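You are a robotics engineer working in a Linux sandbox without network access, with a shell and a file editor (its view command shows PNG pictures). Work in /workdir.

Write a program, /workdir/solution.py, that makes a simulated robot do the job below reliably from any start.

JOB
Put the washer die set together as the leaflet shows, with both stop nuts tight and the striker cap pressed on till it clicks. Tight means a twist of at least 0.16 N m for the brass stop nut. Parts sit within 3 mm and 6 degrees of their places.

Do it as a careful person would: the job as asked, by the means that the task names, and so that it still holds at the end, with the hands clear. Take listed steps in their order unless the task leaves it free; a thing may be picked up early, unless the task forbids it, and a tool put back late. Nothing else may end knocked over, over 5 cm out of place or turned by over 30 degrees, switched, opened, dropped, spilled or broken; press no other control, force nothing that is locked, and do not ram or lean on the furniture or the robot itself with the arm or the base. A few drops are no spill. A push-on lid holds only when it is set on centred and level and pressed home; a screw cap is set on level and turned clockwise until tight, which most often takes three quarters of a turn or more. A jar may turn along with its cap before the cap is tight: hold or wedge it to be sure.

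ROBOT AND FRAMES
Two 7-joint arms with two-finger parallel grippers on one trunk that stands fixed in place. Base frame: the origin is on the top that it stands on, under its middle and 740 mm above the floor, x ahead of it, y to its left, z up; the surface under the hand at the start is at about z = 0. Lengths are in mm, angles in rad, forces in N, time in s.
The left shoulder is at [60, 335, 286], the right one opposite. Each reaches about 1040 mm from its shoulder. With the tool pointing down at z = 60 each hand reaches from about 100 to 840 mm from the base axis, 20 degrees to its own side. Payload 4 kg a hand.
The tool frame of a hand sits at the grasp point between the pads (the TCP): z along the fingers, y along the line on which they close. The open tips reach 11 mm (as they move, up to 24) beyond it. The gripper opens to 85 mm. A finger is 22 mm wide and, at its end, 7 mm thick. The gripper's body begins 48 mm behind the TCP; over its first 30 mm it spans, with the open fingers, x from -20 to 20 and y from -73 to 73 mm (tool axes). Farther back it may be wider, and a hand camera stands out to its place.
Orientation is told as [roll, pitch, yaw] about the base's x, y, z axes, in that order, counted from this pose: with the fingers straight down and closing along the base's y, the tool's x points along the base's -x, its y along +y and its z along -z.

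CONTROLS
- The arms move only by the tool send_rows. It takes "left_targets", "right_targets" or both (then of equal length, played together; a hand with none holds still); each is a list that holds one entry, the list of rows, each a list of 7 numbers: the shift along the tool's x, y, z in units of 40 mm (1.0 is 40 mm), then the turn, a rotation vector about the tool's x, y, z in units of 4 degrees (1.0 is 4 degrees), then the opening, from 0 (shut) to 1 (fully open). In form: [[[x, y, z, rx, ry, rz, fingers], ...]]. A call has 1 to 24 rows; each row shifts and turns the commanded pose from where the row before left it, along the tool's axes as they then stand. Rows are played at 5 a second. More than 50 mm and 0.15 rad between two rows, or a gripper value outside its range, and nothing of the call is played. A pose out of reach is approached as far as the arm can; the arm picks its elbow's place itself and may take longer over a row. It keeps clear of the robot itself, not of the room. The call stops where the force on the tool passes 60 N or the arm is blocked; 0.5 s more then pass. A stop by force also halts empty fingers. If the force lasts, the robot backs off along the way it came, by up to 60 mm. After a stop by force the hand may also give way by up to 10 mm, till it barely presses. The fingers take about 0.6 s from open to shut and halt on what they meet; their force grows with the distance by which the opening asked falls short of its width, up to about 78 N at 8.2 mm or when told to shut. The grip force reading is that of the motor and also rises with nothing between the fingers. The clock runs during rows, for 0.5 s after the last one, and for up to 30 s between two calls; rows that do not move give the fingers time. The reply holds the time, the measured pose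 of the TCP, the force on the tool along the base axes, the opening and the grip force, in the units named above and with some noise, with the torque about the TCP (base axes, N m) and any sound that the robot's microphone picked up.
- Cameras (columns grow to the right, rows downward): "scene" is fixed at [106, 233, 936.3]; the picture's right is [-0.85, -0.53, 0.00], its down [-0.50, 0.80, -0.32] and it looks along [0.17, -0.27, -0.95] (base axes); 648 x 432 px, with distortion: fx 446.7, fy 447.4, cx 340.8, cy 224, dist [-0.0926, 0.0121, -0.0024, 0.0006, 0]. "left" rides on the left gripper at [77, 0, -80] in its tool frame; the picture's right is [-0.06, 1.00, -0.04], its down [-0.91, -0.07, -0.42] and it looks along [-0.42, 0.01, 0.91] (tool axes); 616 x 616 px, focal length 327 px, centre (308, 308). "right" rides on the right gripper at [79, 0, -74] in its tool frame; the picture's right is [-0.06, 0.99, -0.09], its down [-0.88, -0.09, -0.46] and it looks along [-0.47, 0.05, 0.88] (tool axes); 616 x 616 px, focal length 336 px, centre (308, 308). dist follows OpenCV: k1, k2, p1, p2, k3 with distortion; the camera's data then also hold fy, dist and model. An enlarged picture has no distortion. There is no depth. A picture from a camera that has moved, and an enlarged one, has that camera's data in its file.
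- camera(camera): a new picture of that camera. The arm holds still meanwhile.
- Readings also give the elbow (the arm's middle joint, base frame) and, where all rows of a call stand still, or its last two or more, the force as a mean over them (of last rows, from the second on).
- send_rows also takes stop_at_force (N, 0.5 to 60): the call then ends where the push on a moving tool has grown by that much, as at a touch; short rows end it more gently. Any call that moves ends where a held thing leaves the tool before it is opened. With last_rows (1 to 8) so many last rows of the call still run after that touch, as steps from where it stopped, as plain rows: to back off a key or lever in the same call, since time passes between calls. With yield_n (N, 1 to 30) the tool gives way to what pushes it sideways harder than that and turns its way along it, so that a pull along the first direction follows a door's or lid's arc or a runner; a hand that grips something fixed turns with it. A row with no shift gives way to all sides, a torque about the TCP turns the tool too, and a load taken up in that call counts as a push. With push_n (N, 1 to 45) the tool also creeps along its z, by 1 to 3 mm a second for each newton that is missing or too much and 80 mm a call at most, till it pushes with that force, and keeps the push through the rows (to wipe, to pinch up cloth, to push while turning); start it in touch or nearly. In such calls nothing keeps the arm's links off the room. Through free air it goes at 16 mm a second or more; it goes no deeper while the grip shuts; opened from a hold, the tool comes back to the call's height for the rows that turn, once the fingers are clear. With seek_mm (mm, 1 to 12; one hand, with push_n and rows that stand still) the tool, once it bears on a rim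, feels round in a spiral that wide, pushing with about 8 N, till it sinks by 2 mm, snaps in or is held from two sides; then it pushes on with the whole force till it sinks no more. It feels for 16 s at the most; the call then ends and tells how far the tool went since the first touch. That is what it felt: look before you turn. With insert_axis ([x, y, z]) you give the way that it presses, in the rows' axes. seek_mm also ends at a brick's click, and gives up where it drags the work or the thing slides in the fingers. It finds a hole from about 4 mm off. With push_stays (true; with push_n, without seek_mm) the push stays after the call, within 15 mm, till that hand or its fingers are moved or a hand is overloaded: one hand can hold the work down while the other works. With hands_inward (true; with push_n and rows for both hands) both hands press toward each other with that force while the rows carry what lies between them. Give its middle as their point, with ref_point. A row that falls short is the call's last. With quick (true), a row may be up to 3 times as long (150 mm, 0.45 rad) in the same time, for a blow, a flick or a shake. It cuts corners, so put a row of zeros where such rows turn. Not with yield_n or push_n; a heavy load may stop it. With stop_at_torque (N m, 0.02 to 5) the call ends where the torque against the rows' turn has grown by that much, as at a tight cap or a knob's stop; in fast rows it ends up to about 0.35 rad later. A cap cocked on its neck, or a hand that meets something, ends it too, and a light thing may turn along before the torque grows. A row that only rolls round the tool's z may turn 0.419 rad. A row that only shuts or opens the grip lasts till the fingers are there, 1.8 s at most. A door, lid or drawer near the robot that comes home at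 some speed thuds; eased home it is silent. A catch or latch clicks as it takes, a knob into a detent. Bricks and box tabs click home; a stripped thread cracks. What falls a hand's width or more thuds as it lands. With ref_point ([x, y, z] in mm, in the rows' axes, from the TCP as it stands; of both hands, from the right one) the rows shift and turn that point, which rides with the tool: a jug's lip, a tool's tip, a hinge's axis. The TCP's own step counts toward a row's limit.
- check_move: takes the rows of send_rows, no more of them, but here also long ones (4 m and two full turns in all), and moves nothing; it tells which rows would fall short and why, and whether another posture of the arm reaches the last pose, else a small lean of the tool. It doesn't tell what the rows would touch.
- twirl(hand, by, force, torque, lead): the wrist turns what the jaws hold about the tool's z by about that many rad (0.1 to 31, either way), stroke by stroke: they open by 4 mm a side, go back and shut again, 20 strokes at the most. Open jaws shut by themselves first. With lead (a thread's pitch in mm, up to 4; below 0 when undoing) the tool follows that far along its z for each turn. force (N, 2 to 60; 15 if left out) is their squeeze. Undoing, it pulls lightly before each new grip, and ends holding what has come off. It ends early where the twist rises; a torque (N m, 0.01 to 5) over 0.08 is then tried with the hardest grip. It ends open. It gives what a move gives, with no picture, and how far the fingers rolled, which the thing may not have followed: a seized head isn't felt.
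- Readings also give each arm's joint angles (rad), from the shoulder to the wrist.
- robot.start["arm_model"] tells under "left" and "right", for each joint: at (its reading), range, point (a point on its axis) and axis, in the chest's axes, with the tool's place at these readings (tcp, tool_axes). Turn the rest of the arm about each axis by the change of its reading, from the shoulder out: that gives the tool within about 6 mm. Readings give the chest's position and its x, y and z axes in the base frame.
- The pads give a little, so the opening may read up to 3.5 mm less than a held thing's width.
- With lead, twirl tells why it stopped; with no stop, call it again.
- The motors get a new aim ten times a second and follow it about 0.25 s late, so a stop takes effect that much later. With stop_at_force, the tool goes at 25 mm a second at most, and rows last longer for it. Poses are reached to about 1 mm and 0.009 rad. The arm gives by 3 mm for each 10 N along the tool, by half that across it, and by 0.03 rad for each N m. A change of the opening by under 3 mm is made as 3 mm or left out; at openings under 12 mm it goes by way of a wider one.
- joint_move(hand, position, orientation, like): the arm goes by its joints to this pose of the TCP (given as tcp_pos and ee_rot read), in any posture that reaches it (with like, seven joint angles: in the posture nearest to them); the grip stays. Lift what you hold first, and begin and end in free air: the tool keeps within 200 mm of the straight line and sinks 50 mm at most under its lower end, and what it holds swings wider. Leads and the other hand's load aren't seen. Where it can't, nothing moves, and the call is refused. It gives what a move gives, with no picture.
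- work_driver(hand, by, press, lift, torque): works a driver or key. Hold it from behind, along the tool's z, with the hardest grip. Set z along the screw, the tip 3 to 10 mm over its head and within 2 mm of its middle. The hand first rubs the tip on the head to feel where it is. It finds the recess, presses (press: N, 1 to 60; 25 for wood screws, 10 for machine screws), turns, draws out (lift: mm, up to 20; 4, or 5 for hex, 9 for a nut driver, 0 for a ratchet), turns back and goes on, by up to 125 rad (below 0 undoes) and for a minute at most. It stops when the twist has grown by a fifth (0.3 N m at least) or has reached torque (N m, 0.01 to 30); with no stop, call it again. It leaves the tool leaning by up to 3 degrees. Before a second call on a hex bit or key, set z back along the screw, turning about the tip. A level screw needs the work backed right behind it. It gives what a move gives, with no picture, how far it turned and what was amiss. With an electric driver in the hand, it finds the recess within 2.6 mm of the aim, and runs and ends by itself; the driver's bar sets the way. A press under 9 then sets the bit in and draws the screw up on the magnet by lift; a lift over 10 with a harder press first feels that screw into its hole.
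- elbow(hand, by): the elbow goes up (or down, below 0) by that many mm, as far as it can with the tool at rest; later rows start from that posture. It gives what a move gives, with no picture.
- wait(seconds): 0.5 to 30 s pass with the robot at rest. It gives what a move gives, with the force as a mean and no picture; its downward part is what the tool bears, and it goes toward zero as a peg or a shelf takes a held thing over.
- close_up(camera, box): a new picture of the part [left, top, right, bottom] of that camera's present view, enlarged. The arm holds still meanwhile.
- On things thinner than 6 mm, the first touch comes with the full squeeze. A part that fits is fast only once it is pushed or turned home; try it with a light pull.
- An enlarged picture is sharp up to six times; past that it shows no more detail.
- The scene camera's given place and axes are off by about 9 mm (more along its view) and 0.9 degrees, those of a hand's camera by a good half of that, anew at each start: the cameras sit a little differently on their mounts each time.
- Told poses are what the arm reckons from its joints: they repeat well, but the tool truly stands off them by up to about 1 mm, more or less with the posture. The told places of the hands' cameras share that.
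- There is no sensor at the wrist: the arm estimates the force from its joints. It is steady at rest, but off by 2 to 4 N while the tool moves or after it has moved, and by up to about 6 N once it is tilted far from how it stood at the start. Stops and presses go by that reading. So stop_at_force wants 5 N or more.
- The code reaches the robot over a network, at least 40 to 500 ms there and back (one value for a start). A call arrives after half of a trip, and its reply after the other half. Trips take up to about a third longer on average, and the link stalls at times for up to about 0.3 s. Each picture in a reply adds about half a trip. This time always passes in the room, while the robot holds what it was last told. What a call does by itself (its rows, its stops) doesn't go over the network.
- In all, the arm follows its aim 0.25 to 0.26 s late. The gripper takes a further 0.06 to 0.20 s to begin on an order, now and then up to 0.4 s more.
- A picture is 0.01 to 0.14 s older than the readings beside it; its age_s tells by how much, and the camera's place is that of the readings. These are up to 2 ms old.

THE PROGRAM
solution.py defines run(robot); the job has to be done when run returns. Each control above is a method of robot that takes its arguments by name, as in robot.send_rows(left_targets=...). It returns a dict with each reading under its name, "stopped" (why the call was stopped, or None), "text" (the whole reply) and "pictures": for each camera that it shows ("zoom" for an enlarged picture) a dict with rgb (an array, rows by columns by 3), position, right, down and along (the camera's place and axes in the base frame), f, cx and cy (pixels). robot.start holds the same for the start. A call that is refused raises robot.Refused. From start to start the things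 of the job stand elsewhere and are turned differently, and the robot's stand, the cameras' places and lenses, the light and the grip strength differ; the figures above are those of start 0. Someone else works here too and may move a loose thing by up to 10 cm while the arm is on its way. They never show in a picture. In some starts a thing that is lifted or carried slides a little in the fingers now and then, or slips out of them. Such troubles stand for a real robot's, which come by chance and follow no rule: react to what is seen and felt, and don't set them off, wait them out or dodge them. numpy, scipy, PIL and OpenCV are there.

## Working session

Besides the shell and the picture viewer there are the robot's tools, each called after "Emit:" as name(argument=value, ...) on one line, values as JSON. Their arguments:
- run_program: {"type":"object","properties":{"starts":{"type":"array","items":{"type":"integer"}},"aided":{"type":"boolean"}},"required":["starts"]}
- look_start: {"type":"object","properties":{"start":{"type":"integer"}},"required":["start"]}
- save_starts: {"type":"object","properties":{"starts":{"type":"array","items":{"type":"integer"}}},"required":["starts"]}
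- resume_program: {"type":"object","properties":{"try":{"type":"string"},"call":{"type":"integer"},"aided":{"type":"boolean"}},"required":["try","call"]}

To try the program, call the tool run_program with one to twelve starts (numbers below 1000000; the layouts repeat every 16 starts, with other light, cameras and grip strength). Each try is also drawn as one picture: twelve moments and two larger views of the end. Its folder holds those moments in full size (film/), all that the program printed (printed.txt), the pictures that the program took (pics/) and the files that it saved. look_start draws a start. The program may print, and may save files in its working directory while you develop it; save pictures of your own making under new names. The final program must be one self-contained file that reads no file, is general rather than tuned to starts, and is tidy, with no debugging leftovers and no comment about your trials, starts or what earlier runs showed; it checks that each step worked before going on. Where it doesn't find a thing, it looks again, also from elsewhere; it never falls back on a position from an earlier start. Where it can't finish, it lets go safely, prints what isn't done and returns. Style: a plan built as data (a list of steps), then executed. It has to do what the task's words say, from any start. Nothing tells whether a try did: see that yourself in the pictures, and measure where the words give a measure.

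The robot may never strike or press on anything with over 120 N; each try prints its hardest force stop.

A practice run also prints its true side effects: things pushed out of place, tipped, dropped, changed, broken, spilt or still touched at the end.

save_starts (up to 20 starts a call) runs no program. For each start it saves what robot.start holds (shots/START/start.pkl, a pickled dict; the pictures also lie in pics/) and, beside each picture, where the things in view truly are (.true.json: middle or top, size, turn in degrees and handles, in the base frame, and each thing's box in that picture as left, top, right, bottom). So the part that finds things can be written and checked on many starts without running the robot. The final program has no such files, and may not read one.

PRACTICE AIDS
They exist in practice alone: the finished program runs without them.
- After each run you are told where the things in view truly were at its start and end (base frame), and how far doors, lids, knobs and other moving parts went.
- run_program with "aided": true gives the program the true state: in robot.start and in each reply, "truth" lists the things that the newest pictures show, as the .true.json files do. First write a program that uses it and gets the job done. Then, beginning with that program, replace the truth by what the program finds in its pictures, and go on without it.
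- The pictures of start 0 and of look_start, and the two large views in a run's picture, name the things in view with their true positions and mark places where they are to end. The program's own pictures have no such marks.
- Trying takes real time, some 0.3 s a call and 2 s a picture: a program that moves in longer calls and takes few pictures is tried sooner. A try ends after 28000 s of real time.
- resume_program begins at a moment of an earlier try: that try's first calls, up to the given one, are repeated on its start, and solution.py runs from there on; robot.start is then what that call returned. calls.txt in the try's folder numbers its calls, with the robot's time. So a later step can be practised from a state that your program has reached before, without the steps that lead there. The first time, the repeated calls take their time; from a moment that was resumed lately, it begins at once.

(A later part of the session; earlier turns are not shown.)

```bash
cd /workdir && wc -l src/*.py && cat build.sh && cat lg.sh
```

```text
  338 src/1_geometry.py
  210 src/2_vision.py
  180 src/3_search.py
  198 src/4_arm.py
   74 src/5_grasps.py
  198 src/6_bench.py
  304 src/7_job.py
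 1502 total
#!/bin/bash
cd /workdir; cat src/[0-9]*.py > core.py; cp core.py solution.py
if [ "$1" = dev ]; then cat dev_tail.py >> solution.py; fi
python3 -c "import solution"
#!/bin/bash
# lg.sh rundir [from-pattern]
sed -n "/${2:-plan_move}/,\$p" runs/$1/log.txt | grep -v "^ \|Traceback" | sed "s/{'stop_at_force': \([0-9]*\)}/f\1/; s/| None | *//; s/; the commanded pose is now the measured one//g; s/  */ /g; s/ cpu [0-9.]*//" | cut -c1-${W:-230}
```

```bash
cd /workdir && cat src/1_geometry.py
```

```text
"""Puts the washer die set together.

Every part has a solid model. Parts are found by matching the edges of these models in the hand
cameras' pictures, and are measured again before a grasp, in the fingers and in their seats.
Lengths are in mm, angles in rad; a pose is a 4 x 4 matrix.
"""
import itertools
from collections import namedtuple
from dataclasses import dataclass

import cv2
import numpy as np
from scipy.spatial.transform import Rotation

# ---------------------------------------------------------------- poses

X, Y, Z = np.eye(3)
FINGERS_DOWN = np.diag([-1.0, 1.0, -1.0])


def pose(rotation=np.eye(3), position=(0, 0, 0)):
    result = np.eye(4)
    result[:3, :3], result[:3, 3] = rotation, position
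    return result


def inverse(frame):
    return pose(frame[:3, :3].T, -frame[:3, :3].T @ frame[:3, 3])


def carry(frame, points):
    return points @ frame[:3, :3].T + frame[:3, 3]


def shift(vector):
    return pose(position=vector)


def spin(vector):
    return cv2.Rodrigues(np.asarray(vector, float))[0]


def spin_of(rotation):
    return Rotation.from_matrix(rotation).as_rotvec()


def norm(vectors):
    return np.linalg.norm(vectors, axis=-1)


def unit(vectors):
    return vectors / np.maximum(norm(vectors), 1e-9)[..., None]


def swing(start, end):
    """The shortest rotation vector that takes one direction to another."""
    axis = np.cross(start, end)
    return (unit(axis) if norm(axis) > 1e-9 else X) * np.arctan2(norm(axis), start @ end)


def tilt_of(frame):
    return np.arccos(np.clip(frame[2, 2], -1, 1))


def apart(first, second):
    return norm(first[:3, 3] - second[:3, 3])


def spread(low, high, step):
    """The middles of equal pieces, none longer than step, between low and high."""
    count = max(1, int(np.ceil(abs(high - low) / step)))
    return low + (np.arange(count) + 0.5) * (high - low) / count


# ---------------------------------------------------------------- solid models

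class Box:
    def __init__(self, x, y, z):
        self.low, self.high = np.sort([x, y, z]).T.astype(float)

    def distance(self, points):
        out = np.maximum(self.low - points, points - self.high)
        x, y, z = out[..., 0], out[..., 1], out[..., 2]
        outside = np.sqrt(np.maximum(x, 0) ** 2 + np.maximum(y, 0) ** 2 + np.maximum(z, 0) ** 2)
        return outside + np.minimum(np.maximum(np.maximum(x, y), z), 0)

    def creases(self, step):
        for axis, direction in enumerate(np.eye(3)):
            values = list(zip(self.low, self.high))
            values[axis] = spread(*values[axis], step)
            for point in itertools.product(*values):
                yield point, direction

    def flanks(self, step):
        return ()


class Round:
    """A turned body about an upright axis at (x, y); its profile is (radius, height) pairs."""

    def __init__(self, *profile, x=0.0, y=0.0):
        self.profile, self.x, self.y = profile, x, y
        self.radii, self.heights = np.array(profile, float).T

    def distance(self, points):
        height = points[..., 2]
        side = np.sqrt((points[..., 0] - self.x) ** 2 + (points[..., 1] - self.y) ** 2)
        side -= np.interp(height, self.heights, self.radii)
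        end = np.maximum(self.heights[0] - height, height - self.heights[-1])
        outside = np.sqrt(np.maximum(side, 0) ** 2 + np.maximum(end, 0) ** 2)
        return outside + np.minimum(np.maximum(side, end), 0)

    def creases(self, step):
        for radius, height in self.profile:
            for angle in spread(0, 2 * np.pi, min(step / radius, 0.4)):
                cos, sin = np.cos(angle), np.sin(angle)
                yield (self.x + radius * cos, self.y + radius * sin, height), (-sin, cos, 0)

    def flanks(self, step):
        for (radius, low), (next_radius, high) in itertools.pairwise(self.profile):
            if radius == next_radius:
                for height in spread(low, high, step):
                    yield self.x, self.y, height, radius


class Shape:
    """Solids less cuts, with sample points along all their edges."""

    def __init__(self, solids, cuts=(), step=2.5):
        self.solids, self.cuts = solids, cuts
        samples = np.array([crease for body in (*solids, *cuts) for crease in body.creases(step)])
        points, tangents = samples[:, 0], samples[:, 1]
        sharp = self.is_sharp(points, tangents)
        self.points, self.tangents = points[sharp], tangents[sharp]
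        self.flanks = np.reshape([flank for body in solids for flank in body.flanks(step)], (-1, 4))
        hoops = [point for x, y, height, radius in self.flanks[::3]
                 for point, _ in Round((radius, height), x=x, y=y).creases(3 * step)]
        self.skin = np.vstack([self.points, *hoops])
        low, high = self.points.min(0), self.points.max(0)
        scatter = np.random.default_rng(0).uniform(low, high, (600, 3))
        self.flesh = scatter[self.distance(scatter) < -1.5][:30]
        self.middle = (low + high) / 2
        self.radius = norm(self.points - self.middle).max()
        self.ray = np.r_[0.8, 1.6, spread(2, 2 * self.radius, max(2.5, self.radius / 20))]

    def distance(self, points):
        result = np.min([body.distance(points) for body in self.solids], 0)
        for body in self.cuts:
            result = np.maximum(result, -body.distance(points))
        return result

    def is_sharp(self, points, tangents):
        """Tells true edges from seams that lie in a face, inside the shape or in the air."""
        first = unit(np.cross(tangents, (0.31, 0.53, 0.79)))
        second = np.cross(tangents, first)
        inside = sum(self.distance(points + 0.1 * (np.cos(a) * first + np.sin(a) * second)) < 0
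                     for a in np.arange(32) * np.pi / 16)
        return (inside > 1) & (inside < 31) & (np.abs(inside - 16) > 1)

    def edges(self, eye):
        """Points and tangents of the creases and outlines that can be seen from eye."""
        centres, radii = self.flanks[:, :3], self.flanks[:, 3:]
        toward = (eye - centres) * (1, 1, 0)
        cos = radii / np.maximum(norm(toward), 1e-6)[:, None]
        beside = cos[:, 0] < 1
        centres, radii, cos, toward = centres[beside], radii[beside], cos[beside], toward[beside]
        middles = centres + radii * cos * unit(toward)
        across = radii * np.sqrt(1 - cos ** 2) * np.cross(Z, unit(toward))
        points = np.vstack([self.points, middles + across, middles - across])
        tangents = np.vstack([self.tangents, np.tile(Z, (2 * len(middles), 1))])
        rays = points[:, None] + unit(eye - points)[:, None] * self.ray[:, None]
        seen = self.distance(rays).min(1) > -0.05
        return points[seen], tangents[seen]

    def lowest(self, placed):
        return carry(placed, self.points)[:, 2].min()


def unhidden(points, eye, things):
    """Tells which points can be seen from eye, past (shape, pose) things."""
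    rays = points[:, None] + (eye - points)[:, None] * np.linspace(0.1, 0.9, 70)[:, None] ** 2
    blocked = np.zeros(rays.shape[:2], bool)
    for shape, placed in things:
        local = carry(inverse(placed), rays)
        near = norm(local - shape.middle) < shape.radius
        blocked[near] |= shape.distance(local[near]) < -0.5
    return ~blocked.any(1)


class Group:
    """(shape, pose) members that are seen as one rigid thing."""

    def __init__(self, members):
        self.members = members
        self.points = np.vstack([carry(placed, shape.points) for shape, placed in members])

    def edges(self, eye):
        found = []
        for index, (shape, placed) in enumerate(self.members):
            points, tangents = shape.edges(carry(inverse(placed), eye))
            points = carry(placed, points)
            seen = unhidden(points, eye, self.members[:index] + self.members[index + 1:])
            found.append(np.c_[points, tangents @ placed[:3, :3].T][seen])
        return np.hsplit(np.vstack(found), 2)


def clearance(shape, placed, obstacles, enough=15.0):
    """The least distance, up to enough, between a shape and (shape, pose) obstacles."""
    least = enough
    for other, there in obstacles:
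        relative = inverse(there) @ placed
        if norm(carry(relative, shape.middle) - other.middle) > shape.radius + other.radius + least:
            continue
        for one, two, frame in (shape, other, relative), (other, shape, inverse(relative)):
            points = carry(frame, one.skin)
            points = points[norm(points - two.middle) < two.radius + least]
            if len(points):
                least = min(least, two.distance(points).min())
    return least


SIDES = (-1, 1)
POST_X, DOWEL_X, SHOE_TOP = 60.0, 30.0, 23.5

# Loose parts have their origin in their middle; the shoe has it under its middle.
SHOE = Shape(
    [Box((-85, 85), (-45, 45), (0, SHOE_TOP)),
     *(Round((8, SHOE_TOP), (8, 97), (6, 99.5), x=side * POST_X) for side in SIDES),
     *(Round((3.9, 99.5), (3.9, 114.8), (2.9, 116.3), x=side * POST_X) for side in SIDES),
     *(Round((3, SHOE_TOP), (3, 52.5), (1.8, 54), x=side * DOWEL_X) for side in SIDES)],
    [Round((20.3, 13.5), (20.3, SHOE_TOP))], step=4)
RING = Shape([Round((18.5, -11), (20, -9.5), (20, 9.5), (18.5, 11))],
             [Round((11.4, -11), (11.4, 11))])
BRIDGE = Shape(
    [Box((-38, 38), (-22, 22), (-12, 12))],
    [Box((-22, 22), (-22, 22), (-12, 2)), Round((11.6, 2), (11.6, 12)),
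     *(Round((3.5, -12), (3.5, 12), x=side * DOWEL_X) for side in SIDES)], step=3)
SPRING = Shape([Round((14.5, -30), (14.5, 30))], [Round((9.2, -30), (9.2, 30))])
PLATE = Shape(
    [Box((-82, 82), (-24, 24), (-8, 8))],
    [Round((11.6, -8), (11.6, 8)),
     *(Round((8.6, -8), (8.6, 8), x=side * POST_X) for side in SIDES)], step=4)
NUT = Shape([Round((8.5, -9), (8.5, -3)), Round((14.4, -3), (14.4, 9))],
            [Round((5.5, -9), (4.3, -7.7), (4.3, 7.7), (5.5, 9))])
PUNCH = Shape([Round((9.5, -36), (11, -34), (11, 22)), Round((15, 22), (15, 34.8), (13.9, 36))])
CAP = Shape([Round((19.4, -11), (19.4, 6), (15, 11))], [Round((15.4, -11), (15.4, -3))])

# The board has its origin in the middle of its top, the leaflet in the middle of its foot.
BOARD_THICKNESS, LEAFLET_SLOPE = 12.0, np.radians(60)
SLAB = Box((-270, 270), (-130, 130), (-BOARD_THICKNESS, 0))
HOLDER = Shape([Box((126, 174), (48, 96), (0, 24))], [Round((11.6, 2), (11.6, 24), x=150, y=72)], 4)
BOARD = Shape([SLAB, *HOLDER.solids], HOLDER.cuts, step=6)
GROUND = Shape([SLAB, Box((-900, 900), (-700, 700), (-200, -BOARD_THICKNESS))], step=60)
LEAFLET = Shape([Box((-210, 210), (0, 305), (-2, 0))], step=8)
ROBOT_BODY = Shape([Round((20, 0), (20, 900)), Box((-60, 70), (-50, 50), (0, 110)),
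                    *(Round((50, 0), (50, 340), x=60, y=side * 330) for side in SIDES),
                    *(Box((5, 115), (side * 275, side * 385), (-20, 2)) for side in SIDES)], step=10)


def tip_reach(gap):
    """How far the finger tips stand beyond the TCP at an opening."""
    return np.sqrt(57 ** 2 - (gap / 2 - 6.2) ** 2) - 32.8


def hand_shapes(gap, camera):
    """The finger ends at an opening, and the rest of the hand up to the wrist, in the tool's frame."""
    pad, tip, knuckle = gap / 2, tip_reach(gap), 62 + gap / 8
    x, y, z = camera

    def pair(width, inner, outer, back, front):
        return [Box((-width, width), (side * inner, side * outer), (back, front)) for side in SIDES]

    ends = pair(11, pad, pad + 7, tip - 39, tip) + pair(8, pad + 7, pad + 12, tip - 45, tip - 6)
    rest = [*pair(15, pad, pad + 30, tip - 58, tip - 39),
            *pair(20, 0.6 * pad, pad + 38, -50, tip - 52),
            Box((-20, 20), (-knuckle, knuckle), (-100, -48)),
            Box((-54, -30), (-18, 18), (-124, -80)),
            Box((x - 20, x + 18), (y - 18, y + 18), (z - 38, z + 3)),
            Box((30, x), (-15, 15), (-125, -98)),
            Box((0, 80), (-66, 66), (-175, -130)),
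            Round((48, -360), (48, -220), (38, -170), (38, -96))]
    return Shape(ends, step=4), Shape(rest, step=8)


def pad_outline(gap):
    """Points and tangents along the pads' edges that the hand's camera sees, in the tool's frame."""
    pad, tip = gap / 2, tip_reach(gap)
    lines = [((-11, pad, tip - 30), (-11, pad, tip - 5)),
             ((-7, pad, tip), (7, pad, tip)),
             ((9.9, pad + 1.5, tip - 1.8), (9.9, pad + 6.5, tip - 1.8)),
             ((11, pad + 1.5, tip - 5), (11, pad + 1.5, tip - 36)),
             ((11, pad + 7.3, tip - 5), (11, pad + 7.3, tip - 36)),
             ((11, pad + 2, tip - 37.5), (11, pad + 6.5, tip - 37.5))]
    ends = np.array([np.multiply(line, (1, side, 1)) for side in SIDES for line in lines])
    points = np.linspace(ends[:, 0], ends[:, 1], 10).reshape(-1, 3)
    return points, np.tile(unit(ends[:, 1] - ends[:, 0]), (10, 1))


# Where the pads may bear on a part: its width there, between two heights, and the hand's yaw.
Band = namedtuple("Band", "width low high yaw", defaults=[0.0])


@dataclass(frozen=True, eq=False)
class Kind:
    """A kind of loose part."""
    name: str
    shape: Shape
    tint: str
    bands: list
    round: bool = True
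    reversible: bool = False

    def righted(self, placed):
        """The pose with its upper end up, and level if it is so within what can be measured."""
        if self.reversible and placed[2, 2] < 0:
            placed = placed @ pose(spin(np.pi * X))
        lean = swing(placed[:3, 2], Z if placed[2, 2] > 0 else -Z)
        if norm(lean) * self.shape.radius < 2.5:
            placed = pose(spin(lean) @ placed[:3, :3], placed[:3, 3])
        return placed

    def likenesses(self, placed):
        """The poses in which the part looks just as it does in this one."""
        yaws = np.arange(0, 2 * np.pi - 0.01, np.pi / 12 if self.round else np.pi)
        if self.round:
            yaws += np.arctan2(placed[2, 1], placed[2, 0] + 1e-3)
        return placed @ [pose(spin(yaw * Z) @ spin(roll * X))
                         for roll in (0, np.pi)[:1 + self.reversible] for yaw in yaws]


DIE_RING = Kind("die ring", RING, "dark", [Band(39.5, -9.5, 9.5)], reversible=True)
STRIPPER = Kind("stripper bridge", BRIDGE, "yellow", [Band(44, 2, 12), Band(76, -12, 12, np.pi / 2)],
                round=False)
DIE_SPRING = Kind("die spring", SPRING, "blue", [Band(29, -30, 30)], reversible=True)
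PUNCH_PLATE = Kind("punch plate", PLATE, "steel", [Band(48, -8, 8)], round=False, reversible=True)
STOP_NUT = Kind("stop nut", NUT, "yellow", [Band(30, -3, 9)])
BLANKING_PUNCH = Kind("blanking punch", PUNCH, "mirror", [Band(30, 22, 35), Band(22, -34, 14)])
STRIKER_CAP = Kind("striker cap", CAP, "red", [Band(39, -11, 6)])
```

```bash
cd /workdir && cat src/2_vision.py
```

```text
# ---------------------------------------------------------------- measuring in pictures

def told_pose(picture):
    axes = np.column_stack([picture[key] for key in ("right", "down", "along")])
    return pose(spin(spin_of(axes)), picture["position"])


class Lens:
    """A hand's camera: its told place on the tool, and the correction that calibration finds."""

    def __init__(self, picture, tool):
        self.mount = inverse(tool) @ told_pose(picture)
        self.correction = np.eye(4)
        self.focal, self.size = picture["f"], np.array(picture["rgb"].shape[1::-1])
        self.centre = np.array([picture["cx"], picture["cy"]])
        self.shapes = {}

    def hand_shapes(self, gap):
        key = round(gap), tuple(np.round((self.mount @ self.correction)[:3, 3]))
        if key not in self.shapes:
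            self.shapes[key] = hand_shapes(*key)
        return self.shapes[key]


class View:
    """A picture. Its camera stands at the told place, corrected by the lens's calibration.

    screens are the (shape, pose) things that may hide what is looked for.
    """

    def __init__(self, picture, lens, gap, screens=()):
        self.told = told_pose(picture)
        self.lens, self.gap, self.screens = lens, gap, screens
        self.tool = self.told @ inverse(lens.mount)
        self.focal = picture["f"]
        self.centre = np.array([picture["cx"], picture["cy"]]) - 0.5
        self.image = cv2.GaussianBlur(np.float32(picture["rgb"]), (0, 0), 0.7)
        self.size = np.array(self.image.shape[1::-1])
        self.grain = max(1.0, np.median(norm(np.diff(self.image[::4], axis=1))))
        self.blind = self.fingers()

    @property
    def frame(self):
        return self.told @ self.lens.correction

    def pixels(self, local):
        """Where points, given in the camera's frame, lie in the picture."""
        return self.centre + self.focal * local[..., :2] / np.maximum(local[..., 2:], 1)

    def project(self, points):
        return self.pixels(carry(inverse(self.frame), points))

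    def fingers(self):
        """A mask of the pixels that the gripper covers."""
        mask = np.zeros(self.image.shape[:2], np.uint8)
        ends, rest = self.lens.hand_shapes(self.gap)
        for body in ends.solids + rest.solids:
            if isinstance(body, Box) and body.high[2] > -55:
                corners = np.array(list(itertools.product(*zip(body.low, body.high))))
                outline = cv2.convexHull(np.int32(self.project(carry(self.tool, corners))))
                cv2.fillConvexPoly(mask, outline, 1)
        margin = 2 * int(self.focal / 180) + 1
        return cv2.dilate(mask, np.ones((margin, margin), np.uint8))

    def unexplained(self, things):
        """A mask of the pixels that lie off the edges of (shape, pose) things."""
        mask = np.ones(self.image.shape[:2], np.uint8)
        for shape, placed in things:
            points, tangents = edges_in(self, shape, placed)
            dashes = np.stack([self.project(carry(placed, points + 4 * side * tangents))
                               for side in SIDES], 1)
            cv2.polylines(mask, np.int32(np.round(dashes)), False, 0, int(self.focal / 120) + 1)
        return mask

    def shows(self, pixels):
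        inside = np.all((pixels > 3) & (pixels < self.size - 4), axis=-1)
        column, row = np.clip(pixels, 0, self.size - 1).astype(int).T
        return inside & (self.blind[row, column] == 0)

    def colours(self, pixels):
        return cv2.remap(self.image, np.float32(pixels), None, cv2.INTER_LINEAR,
                         borderMode=cv2.BORDER_REPLICATE)

    def trace(self, placed, points, tangents, everywhere=False):
        """Edge samples of a thing at a pose: camera-frame points, pixels and pixel normals."""
        relative = inverse(self.frame) @ placed
        local = carry(relative, points)
        pixels = self.pixels(local)
        along = unit(self.pixels(local + 0.1 * tangents @ relative[:3, :3].T) - pixels)
        keep = self.shows(pixels) & (local[:, 2] > 20) | everywhere
        return local[keep], pixels[keep], along[keep, ::-1] * (-1, 1)

    def nearest_edges(self, pixels, normals, reach):
        """Offsets along the normals to the picture's edges within about reach, and their worth."""
        steps = np.arange(-int(2.5 * reach) - 3, int(2.5 * reach) + 4)
        line = pixels[:, None] + normals[:, None] * steps[:, None]
        aside = normals[:, None, ::-1] * (-1.5, 1.5)
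        left, middle, right = (self.colours(line + side * aside) for side in (-1, 0, 1))
        mean = (left + middle + right) / 3
        across = norm(mean[:, 2:] - mean[:, :-2]) / 2
        lengthwise = norm(left - right)[:, 2:-2] / 3
        before, slope, after = across[:, :-2], across[:, 1:-1], across[:, 2:]
        peak = (slope >= before) & (slope > after)
        bend = np.minimum(before - 2 * slope + after, -1e-6)
        offsets = steps[2:-2] + peak * (before - after) / (2 * bend)
        worth = peak * slope ** 2 / (slope ** 2 + (2 * self.grain) ** 2 + (2 * lengthwise) ** 2)
        worth = worth ** 2 * np.exp(-0.5 * (offsets / reach) ** 2)
        share = worth ** 2 * np.sqrt(slope) + 1e-12
        return (share * offsets).sum(1) / share.sum(1), worth.max(1)

    def misfit(self, placed, edges, reach, everywhere=False):
        """Weighted equations that tie a small camera-frame motion of a thing to its edges."""
        local, pixels, normals = self.trace(placed, *edges, everywhere)
        if len(local) < 3:
            return np.zeros((0, 6)), np.zeros(0), np.zeros(0)
        scale = self.focal / np.median(local[:, 2])
        reach = max(reach * scale, 0.7)
        offsets, worth = self.nearest_edges(pixels, normals, reach)
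        inward = -(normals * local[:, :2]).sum(1) / local[:, 2]
        slide = np.c_[normals, inward] * self.focal / local[:, 2:]
        weight = np.sqrt(worth) / (reach + 0.5)
        return np.c_[slide, np.cross(local, slide)] * weight[:, None], offsets * weight, worth


def adjoint(frame):
    """Takes a small motion (shift, turn) in a frame's own axes to its parent's axes."""
    rotation = frame[:3, :3]
    return np.block([[rotation, np.cross(frame[:3, 3], rotation.T).T],
                     [np.zeros((3, 3)), rotation]])


def nudge(motion):
    return pose(spin(motion[3:]), motion[:3])


def edges_in(view, shape, placed):
    eye = view.frame[:3, 3]
    points, tangents = shape.edges(carry(inverse(placed), eye))
    seen = unhidden(carry(placed, points), eye, view.screens) if view.screens else slice(None)
    return points[seen], tangents[seen]


def fit(shape, guess, views, reaches=(3, 2, 1.2, 0.7, 0.4, 0.25), slack=(20, 0.5)):
    """Moves a shape from a guessed pose onto its edges. Gives the pose and the share that fits.

    slack is how far the guess may be off in shift and in turn, or in each of their six parts.
    """
    placed, prior = guess, np.diag(np.repeat(slack, 6 // len(slack)) ** -2.0)
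    for reach in reaches:
        edges = [edges_in(view, shape, placed) for view in views]
        for _ in range(3):
            back = inverse(placed) @ guess
            matrix, vector = prior.copy(), prior @ np.r_[back[:3, 3], spin_of(back[:3, :3])]
            worths = []
            for view, seen in zip(views, edges):
                rows, offsets, worth = view.misfit(placed, seen, reach)
                rows = rows @ adjoint(inverse(view.frame) @ placed)
                matrix += rows.T @ rows
                vector += rows.T @ offsets
                worths.extend(worth)
            placed = placed @ nudge(np.linalg.solve(matrix, vector))
    return placed, sum(worths) / max(len(worths), 30)


def calibrate(lens, views, things, reaches):
    """Corrects a lens so that its views agree on the finger pads and on level things.

    things are (shape, guessed pose) pairs; gives their fitted poses.
    """
    poses = [placed for _, placed in things]
    prior = np.r_[5, 5, 5, 0.01, 0.01, 0.01, np.tile([20, 20, 20, 1e-5, 1e-5, 0.1], len(things))]
    for reach in reaches:
        edges = [[edges_in(view, shape, placed) for (shape, _), placed in zip(things, poses)]
                 for view in views]
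        for _ in range(4):
            back = inverse(lens.correction)
            matrix, vector = np.diag(prior ** -2.0), np.zeros(len(prior))
            vector[:6] = np.r_[back[:3, 3], spin_of(back[:3, :3])] / prior[:6] ** 2
            for view, seen in zip(views, edges):
                rows, offsets, _ = view.misfit(view.tool, pad_outline(view.gap), min(reach, 1), True)
                matrix[:6, :6] += rows.T @ rows
                vector[:6] -= rows.T @ offsets
                for index, placed in enumerate(poses):
                    rows, offsets, _ = view.misfit(placed, seen[index], reach)
                    rows = np.c_[-rows, rows @ adjoint(inverse(view.frame) @ placed)]
                    columns = np.r_[0:6, 6 * index + 6:6 * index + 12]
                    matrix[np.ix_(columns, columns)] += rows.T @ rows
                    vector[columns] += rows.T @ offsets
            motions = np.linalg.solve(matrix, vector).reshape(-1, 6)
            lens.correction = lens.correction @ nudge(motions[0])
            poses = [placed @ nudge(motion) for placed, motion in zip(poses, motions[1:])]
    for view in views:
        view.blind = view.fingers()
    return poses


def find_pads(lens, views):
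    """Corrects a lens roughly, by the shift that lays the pads' outline on edges in all views."""
    moves = np.array(list(itertools.product(np.arange(-12, 13, 1.0), repeat=3)))
    score = 0
    for view in views:
        local, _, normals = view.trace(view.tool, *pad_outline(view.gap), everywhere=True)
        pixels = view.pixels(local - moves[:, None])
        one, other = (view.colours(pixels + 2 * side * normals).sum(-1) for side in SIDES)
        score += np.minimum(np.abs(one - other) / (one + other + 30), 0.4).mean(1)
    lens.correction = lens.correction @ shift(moves[np.argmax(score)])
    for view in views:
        view.blind = view.fingers()
```

```bash
cd /workdir && cat src/3_search.py src/4_arm.py
```

```text
# ---------------------------------------------------------------- searching in pictures

BEARINGS = 8
TINTS = ("blue", "red", "yellow", "dark", "steel", "mirror")


def ramp(values, low, high):
    return np.clip((values - low) / (high - low), 0, 1)


def tints(colours):
    """How well colours suit each of TINTS, from 0 to 1."""
    red, green, blue = np.moveaxis(colours + 8, -1, 0)
    most, least = colours.max(-1) + 8, colours.min(-1) + 8
    glare = ramp(np.minimum(red, green), 235, 255)
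    return np.stack([ramp(blue / red, 1.15, 1.45) * ramp(blue / green, 1.0, 1.15),
                     ramp(red / green, 1.3, 1.6) * ramp(blue / green, 0.6, 0.8),
                     np.maximum(ramp(green / blue, 1.25, 1.6) * ramp(red / green, 0.85, 0.97),
                                0.8 * glare),
                     ramp(most, 170, 115) * ramp(green / red, 1.35, 1.15),
                     ramp(least / most, 0.5, 0.8),
                     ramp(least / most, 0.3, 0.6)], -1)


class Chart:
    """Edges and tints of several views, laid over each other on a ground plan at any height.

    The edges of the known (shape, pose) things are left out.
    """

    def __init__(self, views, low, high, pitch, known=()):
        self.low, self.pitch = np.array(low, float), pitch
        self.size = np.ceil((np.array(high) - low) / pitch).astype(int)
        self.layers = [self.flatten(view, known) for view in views]
        self.levels = {}
        self.vacant = np.ones(self.size[::-1], np.uint8)

    def occupy(self, shape, placed):
        """Leaves the ground that a thing stands on out of later searches."""
        cells = np.int32((carry(placed, shape.points)[:, :2] - self.low) / self.pitch)
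        cv2.fillConvexPoly(self.vacant, cv2.convexHull(cells), 0)

    def flatten(self, view, known):
        """A view's edge strengths by bearing, its tints and its coverage, cast on the plane z = 0."""
        pitch, corner = self.pitch / 2, self.low - 40
        columns, rows = 2 * self.size + int(80 / pitch)
        x, y = np.meshgrid(*(corner[i] + pitch * np.arange(n) for i, n in enumerate((columns, rows))))
        pixels = view.project(np.dstack([x, y, 0 * x]))
        shown = np.uint8(view.shows(pixels.reshape(-1, 2)).reshape(x.shape))
        shown = cv2.erode(shown, np.ones((5, 5), np.uint8))
        plan = cv2.GaussianBlur(view.colours(pixels), (0, 0), 0.6)
        by_x, by_y = (cv2.Scharr(plan, -1, *order, scale=1 / 32) for order in ((1, 0), (0, 1)))
        xx, xy, yy = ((one * two).sum(-1) for one, two in ((by_x, by_x), (by_x, by_y), (by_y, by_y)))
        fresh = cv2.remap(view.unexplained(known), np.float32(pixels), None, cv2.INTER_NEAREST)
        channels = []
        for angle in np.arange(BEARINGS) * np.pi / BEARINGS:
            cos, sin = float(np.cos(angle)), float(np.sin(angle))
            across = xx * sin ** 2 - 2 * xy * cos * sin + yy * cos ** 2
            channels.append(fresh * across / (across + 5 * (xx + yy - across) + 60))
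        layer = np.dstack([*channels, tints(plan), shown]) * shown[..., None]
        return np.uint8(255 * np.clip(layer, 0, 1)), corner, view.frame[:3, 3]

    def level(self, height):
        """The views' mean edge strengths and tints at a height."""
        height = 2 * self.pitch * round(height / (2 * self.pitch))
        if height not in self.levels:
            total = np.float32(0)
            for layer, corner, eye in self.layers:
                scale = eye[2] / max(eye[2] - height, 10)
                origin = (eye[:2] + (self.low - eye[:2]) * scale - corner) * 2 / self.pitch
                total = total + cv2.warpAffine(layer, np.c_[2 * scale * np.eye(2), origin], self.size,
                                               flags=cv2.INTER_LINEAR | cv2.WARP_INVERSE_MAP)
            mean = 255 * (total[..., :-1] + 8) / (total[..., -1:] + 40)
            self.levels[height] = np.moveaxis(mean, -1, 0).astype(np.uint8, order="C")
        return self.levels[height]

    def tally(self, points, channels):
        """For every cell, the mean of the channels at the points, taken from that cell."""
        columns, rows = self.size
        total = np.zeros((rows, columns), np.uint16)
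        for point, channel in zip(points, channels):
            x, y = round(point[0] / self.pitch), round(point[1] / self.pitch)
            if abs(x) < columns and abs(y) < rows:
                source = self.level(point[2])[channel, max(y, 0):rows + y, max(x, 0):columns + x]
                total[max(-y, 0):rows - y, max(-x, 0):columns - x] += source
        return total * np.float32(1 / (255 * max(len(points), 1)))

    def search(self, shape, stances, tint=None, count=1):
        """The best places for a shape, as (score, pose), best first.

        stances are poses over the origin: the rotations and heights to try.
        """
        found = []
        for stance in stances:
            points, tangents = shape.edges(carry(inverse(stance), 600 * Z))
            points, tangents = carry(stance, points), tangents @ stance[:3, :3].T
            keep = np.flatnonzero((np.abs(tangents[:, 2]) < 0.9) & (points[:, 2] < 130))
            keep = keep[::len(keep) // 90 + 1]
            bearings = np.arctan2(tangents[keep, 1], tangents[keep, 0]) * BEARINGS / np.pi
            score = self.tally(points[keep], np.round(bearings).astype(int) % BEARINGS) * self.vacant
            if tint:
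                flesh = carry(stance, shape.flesh)
                score *= 0.3 + 0.7 * self.tally(flesh, [BEARINGS + TINTS.index(tint)] * len(flesh))
            for _ in range(count):
                _, best, _, cell = cv2.minMaxLoc(score)
                found.append((best, shift([*(self.low + self.pitch * np.array(cell)), 0]) @ stance))
                cv2.circle(score, cell, int(25 / self.pitch), 0, -1)
        return sorted(found, key=lambda item: -item[0])


def level_stances(yaws, heights, rotation=np.eye(3)):
    return [pose(spin(np.radians(yaw) * Z) @ rotation, height * Z)
            for yaw in yaws for height in heights]


def attitudes(kind):
    """Rotations in which a part may lie: on any face, or tilted over an edge."""
    if kind.round:
        tilts = [(tilt, 0) for tilt in (0, 20, 45, 68, 88, 112, 135, 160, 180)]
    else:
        slope = np.degrees(12 / kind.shape.radius)
        tilts = [(0, 0), (22, 0), (45, 0), (90, 0), (180, 0), (0, slope), (0, 2 * slope), (0, 90)]
    result = []
    for roll, pitch in tilts:
        if kind.reversible and (roll > 90 or pitch == 90):
            continue
        lever = kind.shape.radius * (np.sin(np.radians(roll)) if kind.round else 1.2)
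        yaws = spread(0, np.pi if (roll % 180, pitch) == (0, 0) else 2 * np.pi, 7 / max(lever, 1))
        result += [spin(yaw * Z) @ spin(np.radians([roll, pitch, 0])) for yaw in yaws]
    return result


def resting_stances(kind, floors):
    return [pose(rotation, (floor - kind.shape.lowest(pose(rotation))) * Z)
            for rotation in attitudes(kind) for floor in floors]


def tint_share(kind, placed, views):
    shares = []
    for view in views:
        pixels = view.project(carry(placed, kind.shape.flesh))
        shares.extend(tints(view.colours(pixels[None]))[0, view.shows(pixels), TINTS.index(kind.tint)])
    return np.mean(shares) if shares else 0.0


def measure(kind, guess, views, **options):
    """Fits a part to the views. Gives its merit, from 0 to 1, and its pose."""
    placed, share = fit(kind.shape, guess, views, **options)
    return share * min(1, 0.3 + tint_share(kind, placed, views)), placed


def best_of(results):
    return max(results, key=lambda result: result[0], default=(0.0, None))


def unrest(kind, placed, obstacles):
    """How far a part in this pose would hover over, or sink into, what is round it."""
    return abs(clearance(kind.shape, placed, obstacles))


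def sightings(kind, chart, views, floors, obstacles, each):
    """Places where a part seems to rest among the obstacles, as (merit, pose), best first.

    each is how many attitudes are tried at one place.
    """
    tried, results = [], []
    for _, guess in chart.search(kind.shape, resting_stances(kind, floors), kind.tint, 5)[:500]:
        if len(tried) < 36 and sum(apart(guess, other) < 20 for other in tried) < each \
                and unrest(kind, guess, obstacles) < 5:
            tried.append(guess)
            merit, placed = measure(kind, guess, views, reaches=(2.5, 1.5, 0.8), slack=(4, 0.2))
            results.append((merit * (1 if unrest(kind, placed, obstacles) < 4.5 else 0.6), placed))
    kept = []
    for merit, placed in sorted(results, key=lambda result: -result[0]):
        if all(apart(placed, other) > 20 for _, other in kept) \
                and clearance(kind.shape, placed, [(kind.shape, other) for _, other in kept]) > -2.5:
            kept.append((merit, placed))
    return kept


# ---------------------------------------------------------------- the arms

UPPER_ARM, FOREARM, WRIST_TO_TCP = 420.8, 314.3, 309.5
JOINT_LOW = np.array([-2.9, 0.1, -2.9, 0.25, -2.3, 0.2, -3.0])
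JOINT_HIGH = np.array([2.9, 2.1, 2.9, 2.5, 2.3, 2.0, 3.0])
FULL_GAP = 85.0
SWING_HEIGHT = 300.0


class Setback(Exception):
    """A try at something has failed; it may be tried anew."""


class Hand:
    """One arm with its gripper and camera."""

    def __init__(self, robot, name):
        self.robot, self.name = robot, name
        self.side = 1 if name == "left" else -1
        self.reply = robot.start
        self.aim = self.tool
        self.opening = min(self.gap, FULL_GAP)
        self.lens = Lens(robot.start["pictures"][name], self.tool)
        base = robot.start["arm_model"][name]["point"][0]
        self.shoulder = np.add(robot.start["chest position"], (base[0], base[1], 0))

    def reading(self, name):
        return np.array(self.reply[f"{self.name}_{name}"])

    @property
    def tool(self):
        turned = Rotation.from_euler("xyz", self.reading("ee_rot")).as_matrix()
        return pose(turned @ FINGERS_DOWN, self.reading("tcp_pos"))

    @property
    def gap(self):
        return float(self.reading("finger_gap"))

    @property
    def holding(self):
        return self.gap > self.opening + 3 and self.reading("finger_force") > 8

    def postures(self, tools):
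        """The best joint angles for each tool pose, and their strain (inf: out of reach)."""
        swivels = np.linspace(-0.8, 1.2, 11)
        tools = np.repeat(np.reshape(tools, (-1, 4, 4)), len(swivels), axis=0)
        swivel = np.resize(swivels, len(tools))
        wrist = tools[:, :3, 3] - WRIST_TO_TCP * tools[:, :3, 2] - self.shoulder
        cos = (norm(wrist) ** 2 - UPPER_ARM ** 2 - FOREARM ** 2) / (2 * UPPER_ARM * FOREARM)
        bend = np.arccos(np.clip(cos, -1, 1))
        rise = np.arctan2(FOREARM * np.sin(bend), UPPER_ARM + FOREARM * np.cos(bend))
        heading, dip = np.arctan2(wrist[:, 1], wrist[:, 0]), np.arccos(unit(wrist)[:, 2])
        upper = (Rotation.from_euler("ZYZ", np.c_[heading, dip, -self.side * swivel])
                 * Rotation.from_rotvec(np.outer(-rise, Y)))
        lower = upper * Rotation.from_rotvec(np.outer(bend, Y))
        flange = lower.inv() * Rotation.from_matrix(tools[:, :3, :3] * (-1, -1, 1))
        joints = np.c_[upper.as_euler("ZYZ"), bend, flange.as_euler("ZYZ")]
        joints[:, ::2] *= self.side * np.array([-1, 1, 1, 1])
        margin = np.minimum(joints - JOINT_LOW, JOINT_HIGH - joints)
        strain = (np.maximum(0, 1 - margin / 0.45) ** 2).sum(1) + (swivel - 0.35) ** 2
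        strain = np.where(margin.min(1) > 0, strain, np.inf).reshape(-1, len(swivels))
        best = np.arange(len(strain)) * len(swivels) + strain.argmin(1)
        return joints[best], strain.min(1)

    def strain(self, tools):
        return self.postures(tools)[1]

    def path(self, targets, stride, turn):
        """Poses in even steps through the targets; the wrist rolls the way that it has room for."""
        here, roll, result = self.aim, self.reading("joint angles")[6], []
        for target in targets:
            lean = swing(here[:3, 2], target[:3, 2])
            twist = spin_of((spin(lean) @ here[:3, :3]).T @ target[:3, :3])[2]
            (joints,), (strain,) = self.postures(target)
            if np.isfinite(strain) and abs(twist) > 0.3:
                twist += 2 * np.pi * round((self.side * (joints[6] - roll) - twist) / (2 * np.pi))
            count = int(max(apart(here, target) / stride, np.hypot(norm(lean), twist) / turn)) + 1
            for share in np.arange(1, count + 1) / count:
                result.append(pose(spin(share * lean) @ here[:3, :3] @ spin(share * twist * Z),
                                   (1 - share) * here[:3, 3] + share * target[:3, 3]))
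            here, roll = target, roll + self.side * twist
        return result

    def rows(self, poses):
        steps = [inverse(last) @ new for last, new in itertools.pairwise([self.aim, *poses])]
        rows = [np.r_[step[:3, 3] / 40, spin_of(step[:3, :3]) / np.radians(4),
                      self.opening / FULL_GAP].tolist() for step in steps]
        return {f"{self.name}_targets": [rows]}

    def note(self, reply, aim=None):
        """Takes in a reply, and keeps track of the pose that the arm is commanded to."""
        self.reply = reply
        if aim is None or reply["stopped"] or apart(aim, self.tool) > 2.5:
            self.aim = self.tool
        else:
            error = inverse(aim) @ self.tool
            self.aim = aim @ nudge(0.5 * np.r_[error[:3, 3], spin_of(error[:3, :3])])

    def play(self, poses, **options):
        """Sends the poses as rows. Gives the reason if the arm stopped on the way."""
        for first in range(0, len(poses), 24):
            batch = poses[first:first + 24]
            self.note(self.robot.send_rows(**self.rows(batch), **options), batch[-1])
            if self.reply["stopped"]:
                break
        return self.reply["stopped"]

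    def can_go(self, *targets):
        poses = self.path(targets, 1000, 0.8)
        return len(poses) <= 24 and "short" not in self.robot.check_move(**self.rows(poses))["text"]

    def go(self, *targets, stride=35):
        """Moves through free air, and comes to rest at the last target."""
        goal = targets[-1]
        for way, allowed in (targets, 1.5), ([goal], 1.5), ([goal], 3):
            stopped = self.play([*self.path(way, stride, 0.14), goal])
            if stopped:
                raise Setback(f"the {self.name} hand was stopped: {stopped}")
            error = inverse(goal) @ self.tool
            if max(norm(error[:3, 3]), 70 * norm(spin_of(error[:3, :3]))) < allowed:
                return
        raise Setback(f"the {self.name} hand fell short")

    def feel(self, target, force, stride=5):
        """Moves slowly toward the target. Tells whether it met something on the way."""
        return bool(self.play(self.path([target], stride, 0.05), stop_at_force=force))

    def hold_still(self, count, **options):
        """Rows that stand still, for a push or a search by touch."""
        self.note(self.robot.send_rows(**self.rows([self.aim] * count), **options))

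    def grip(self, opening):
        self.opening = float(np.clip(opening, 0, FULL_GAP))
        self.play([self.aim])

    def twirl(self, **options):
        self.note(self.robot.twirl(hand=self.name, **options))
        self.opening = self.gap

    def withdraw(self):
        """Lowers whatever the fingers still hold until it bears, lets go, and rises."""
        if self.holding:
            self.feel(shift(-self.aim[2, 3] * Z) @ self.aim, 7, stride=4)
            self.grip(self.gap + 12)
        if self.aim[2, 3] < SWING_HEIGHT - 10:
            back = self.aim @ shift(-20 * Z)
            self.play(self.path([back, self.raised(SWING_HEIGHT, back)], 20, 0.14))
        self.grip(FULL_GAP)

    def raised(self, height, tool=None):
        tool = self.aim if tool is None else tool
        return shift(Z * max(0, height - tool[2, 3])) @ tool

    def swing_to(self, target):
        """Rises, then goes by the joints to a high pose, in the arm's best posture for it."""
        (joints,), (strain,) = self.postures(target)
        like = {"like": joints.tolist()} if np.isfinite(strain) else {}
        if self.aim[2, 3] < SWING_HEIGHT - 10:
            self.play(self.path([self.raised(SWING_HEIGHT)], 35, 0.14))
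        angles = Rotation.from_matrix(target[:3, :3] @ FINGERS_DOWN).as_euler("xyz")
        try:
            self.note(self.robot.joint_move(hand=self.name, position=target[:3, 3].tolist(),
                                            orientation=angles.tolist(), **like), target)
        except self.robot.Refused:
            self.go(target)
        if apart(self.tool, target) > 10:
            raise Setback(f"the {self.name} arm did not get round")

    def approach(self, target):
        """Brings the empty hand to a pose from above."""
        lean = norm(spin_of(self.aim[:3, :3].T @ target[:3, :3]))
        if apart(self.aim, target) > 25 or lean > 0.3:
            self.swing_to(self.raised(SWING_HEIGHT, target))
        self.go(target)

    def park(self):
        rest = pose(spin(0.9 * self.side * Z) @ FINGERS_DOWN, (380, 560 * self.side, 330))
        if apart(self.tool, rest) > 20:
            self.swing_to(rest)

    def look(self, points=None, margin=10.0, screens=()):
        """A picture, enlarged round the points if there are any."""
        if points is not None:
            lens = self.lens
            local = carry(inverse(self.tool @ lens.mount @ lens.correction), points)
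            depth = np.maximum(local[:, 2:], 30)
            pixels = lens.centre + lens.focal * local[:, :2] / depth
            low, high = pixels.min(0), pixels.max(0)
            side = int(max((high - low).max() + 2 * margin * lens.focal / depth.mean(), 130))
            if side < lens.size.min():
                corner = np.clip((low + high - side) / 2, 0, lens.size - side).astype(int)
                box = np.r_[corner, corner + side].tolist()
                reply = self.robot.close_up(camera=self.name, box=box)
                return View(reply["pictures"]["zoom"], lens, self.gap, screens)
        reply = self.robot.camera(camera=self.name)
        return View(reply["pictures"][self.name], self.lens, self.gap, screens)
```

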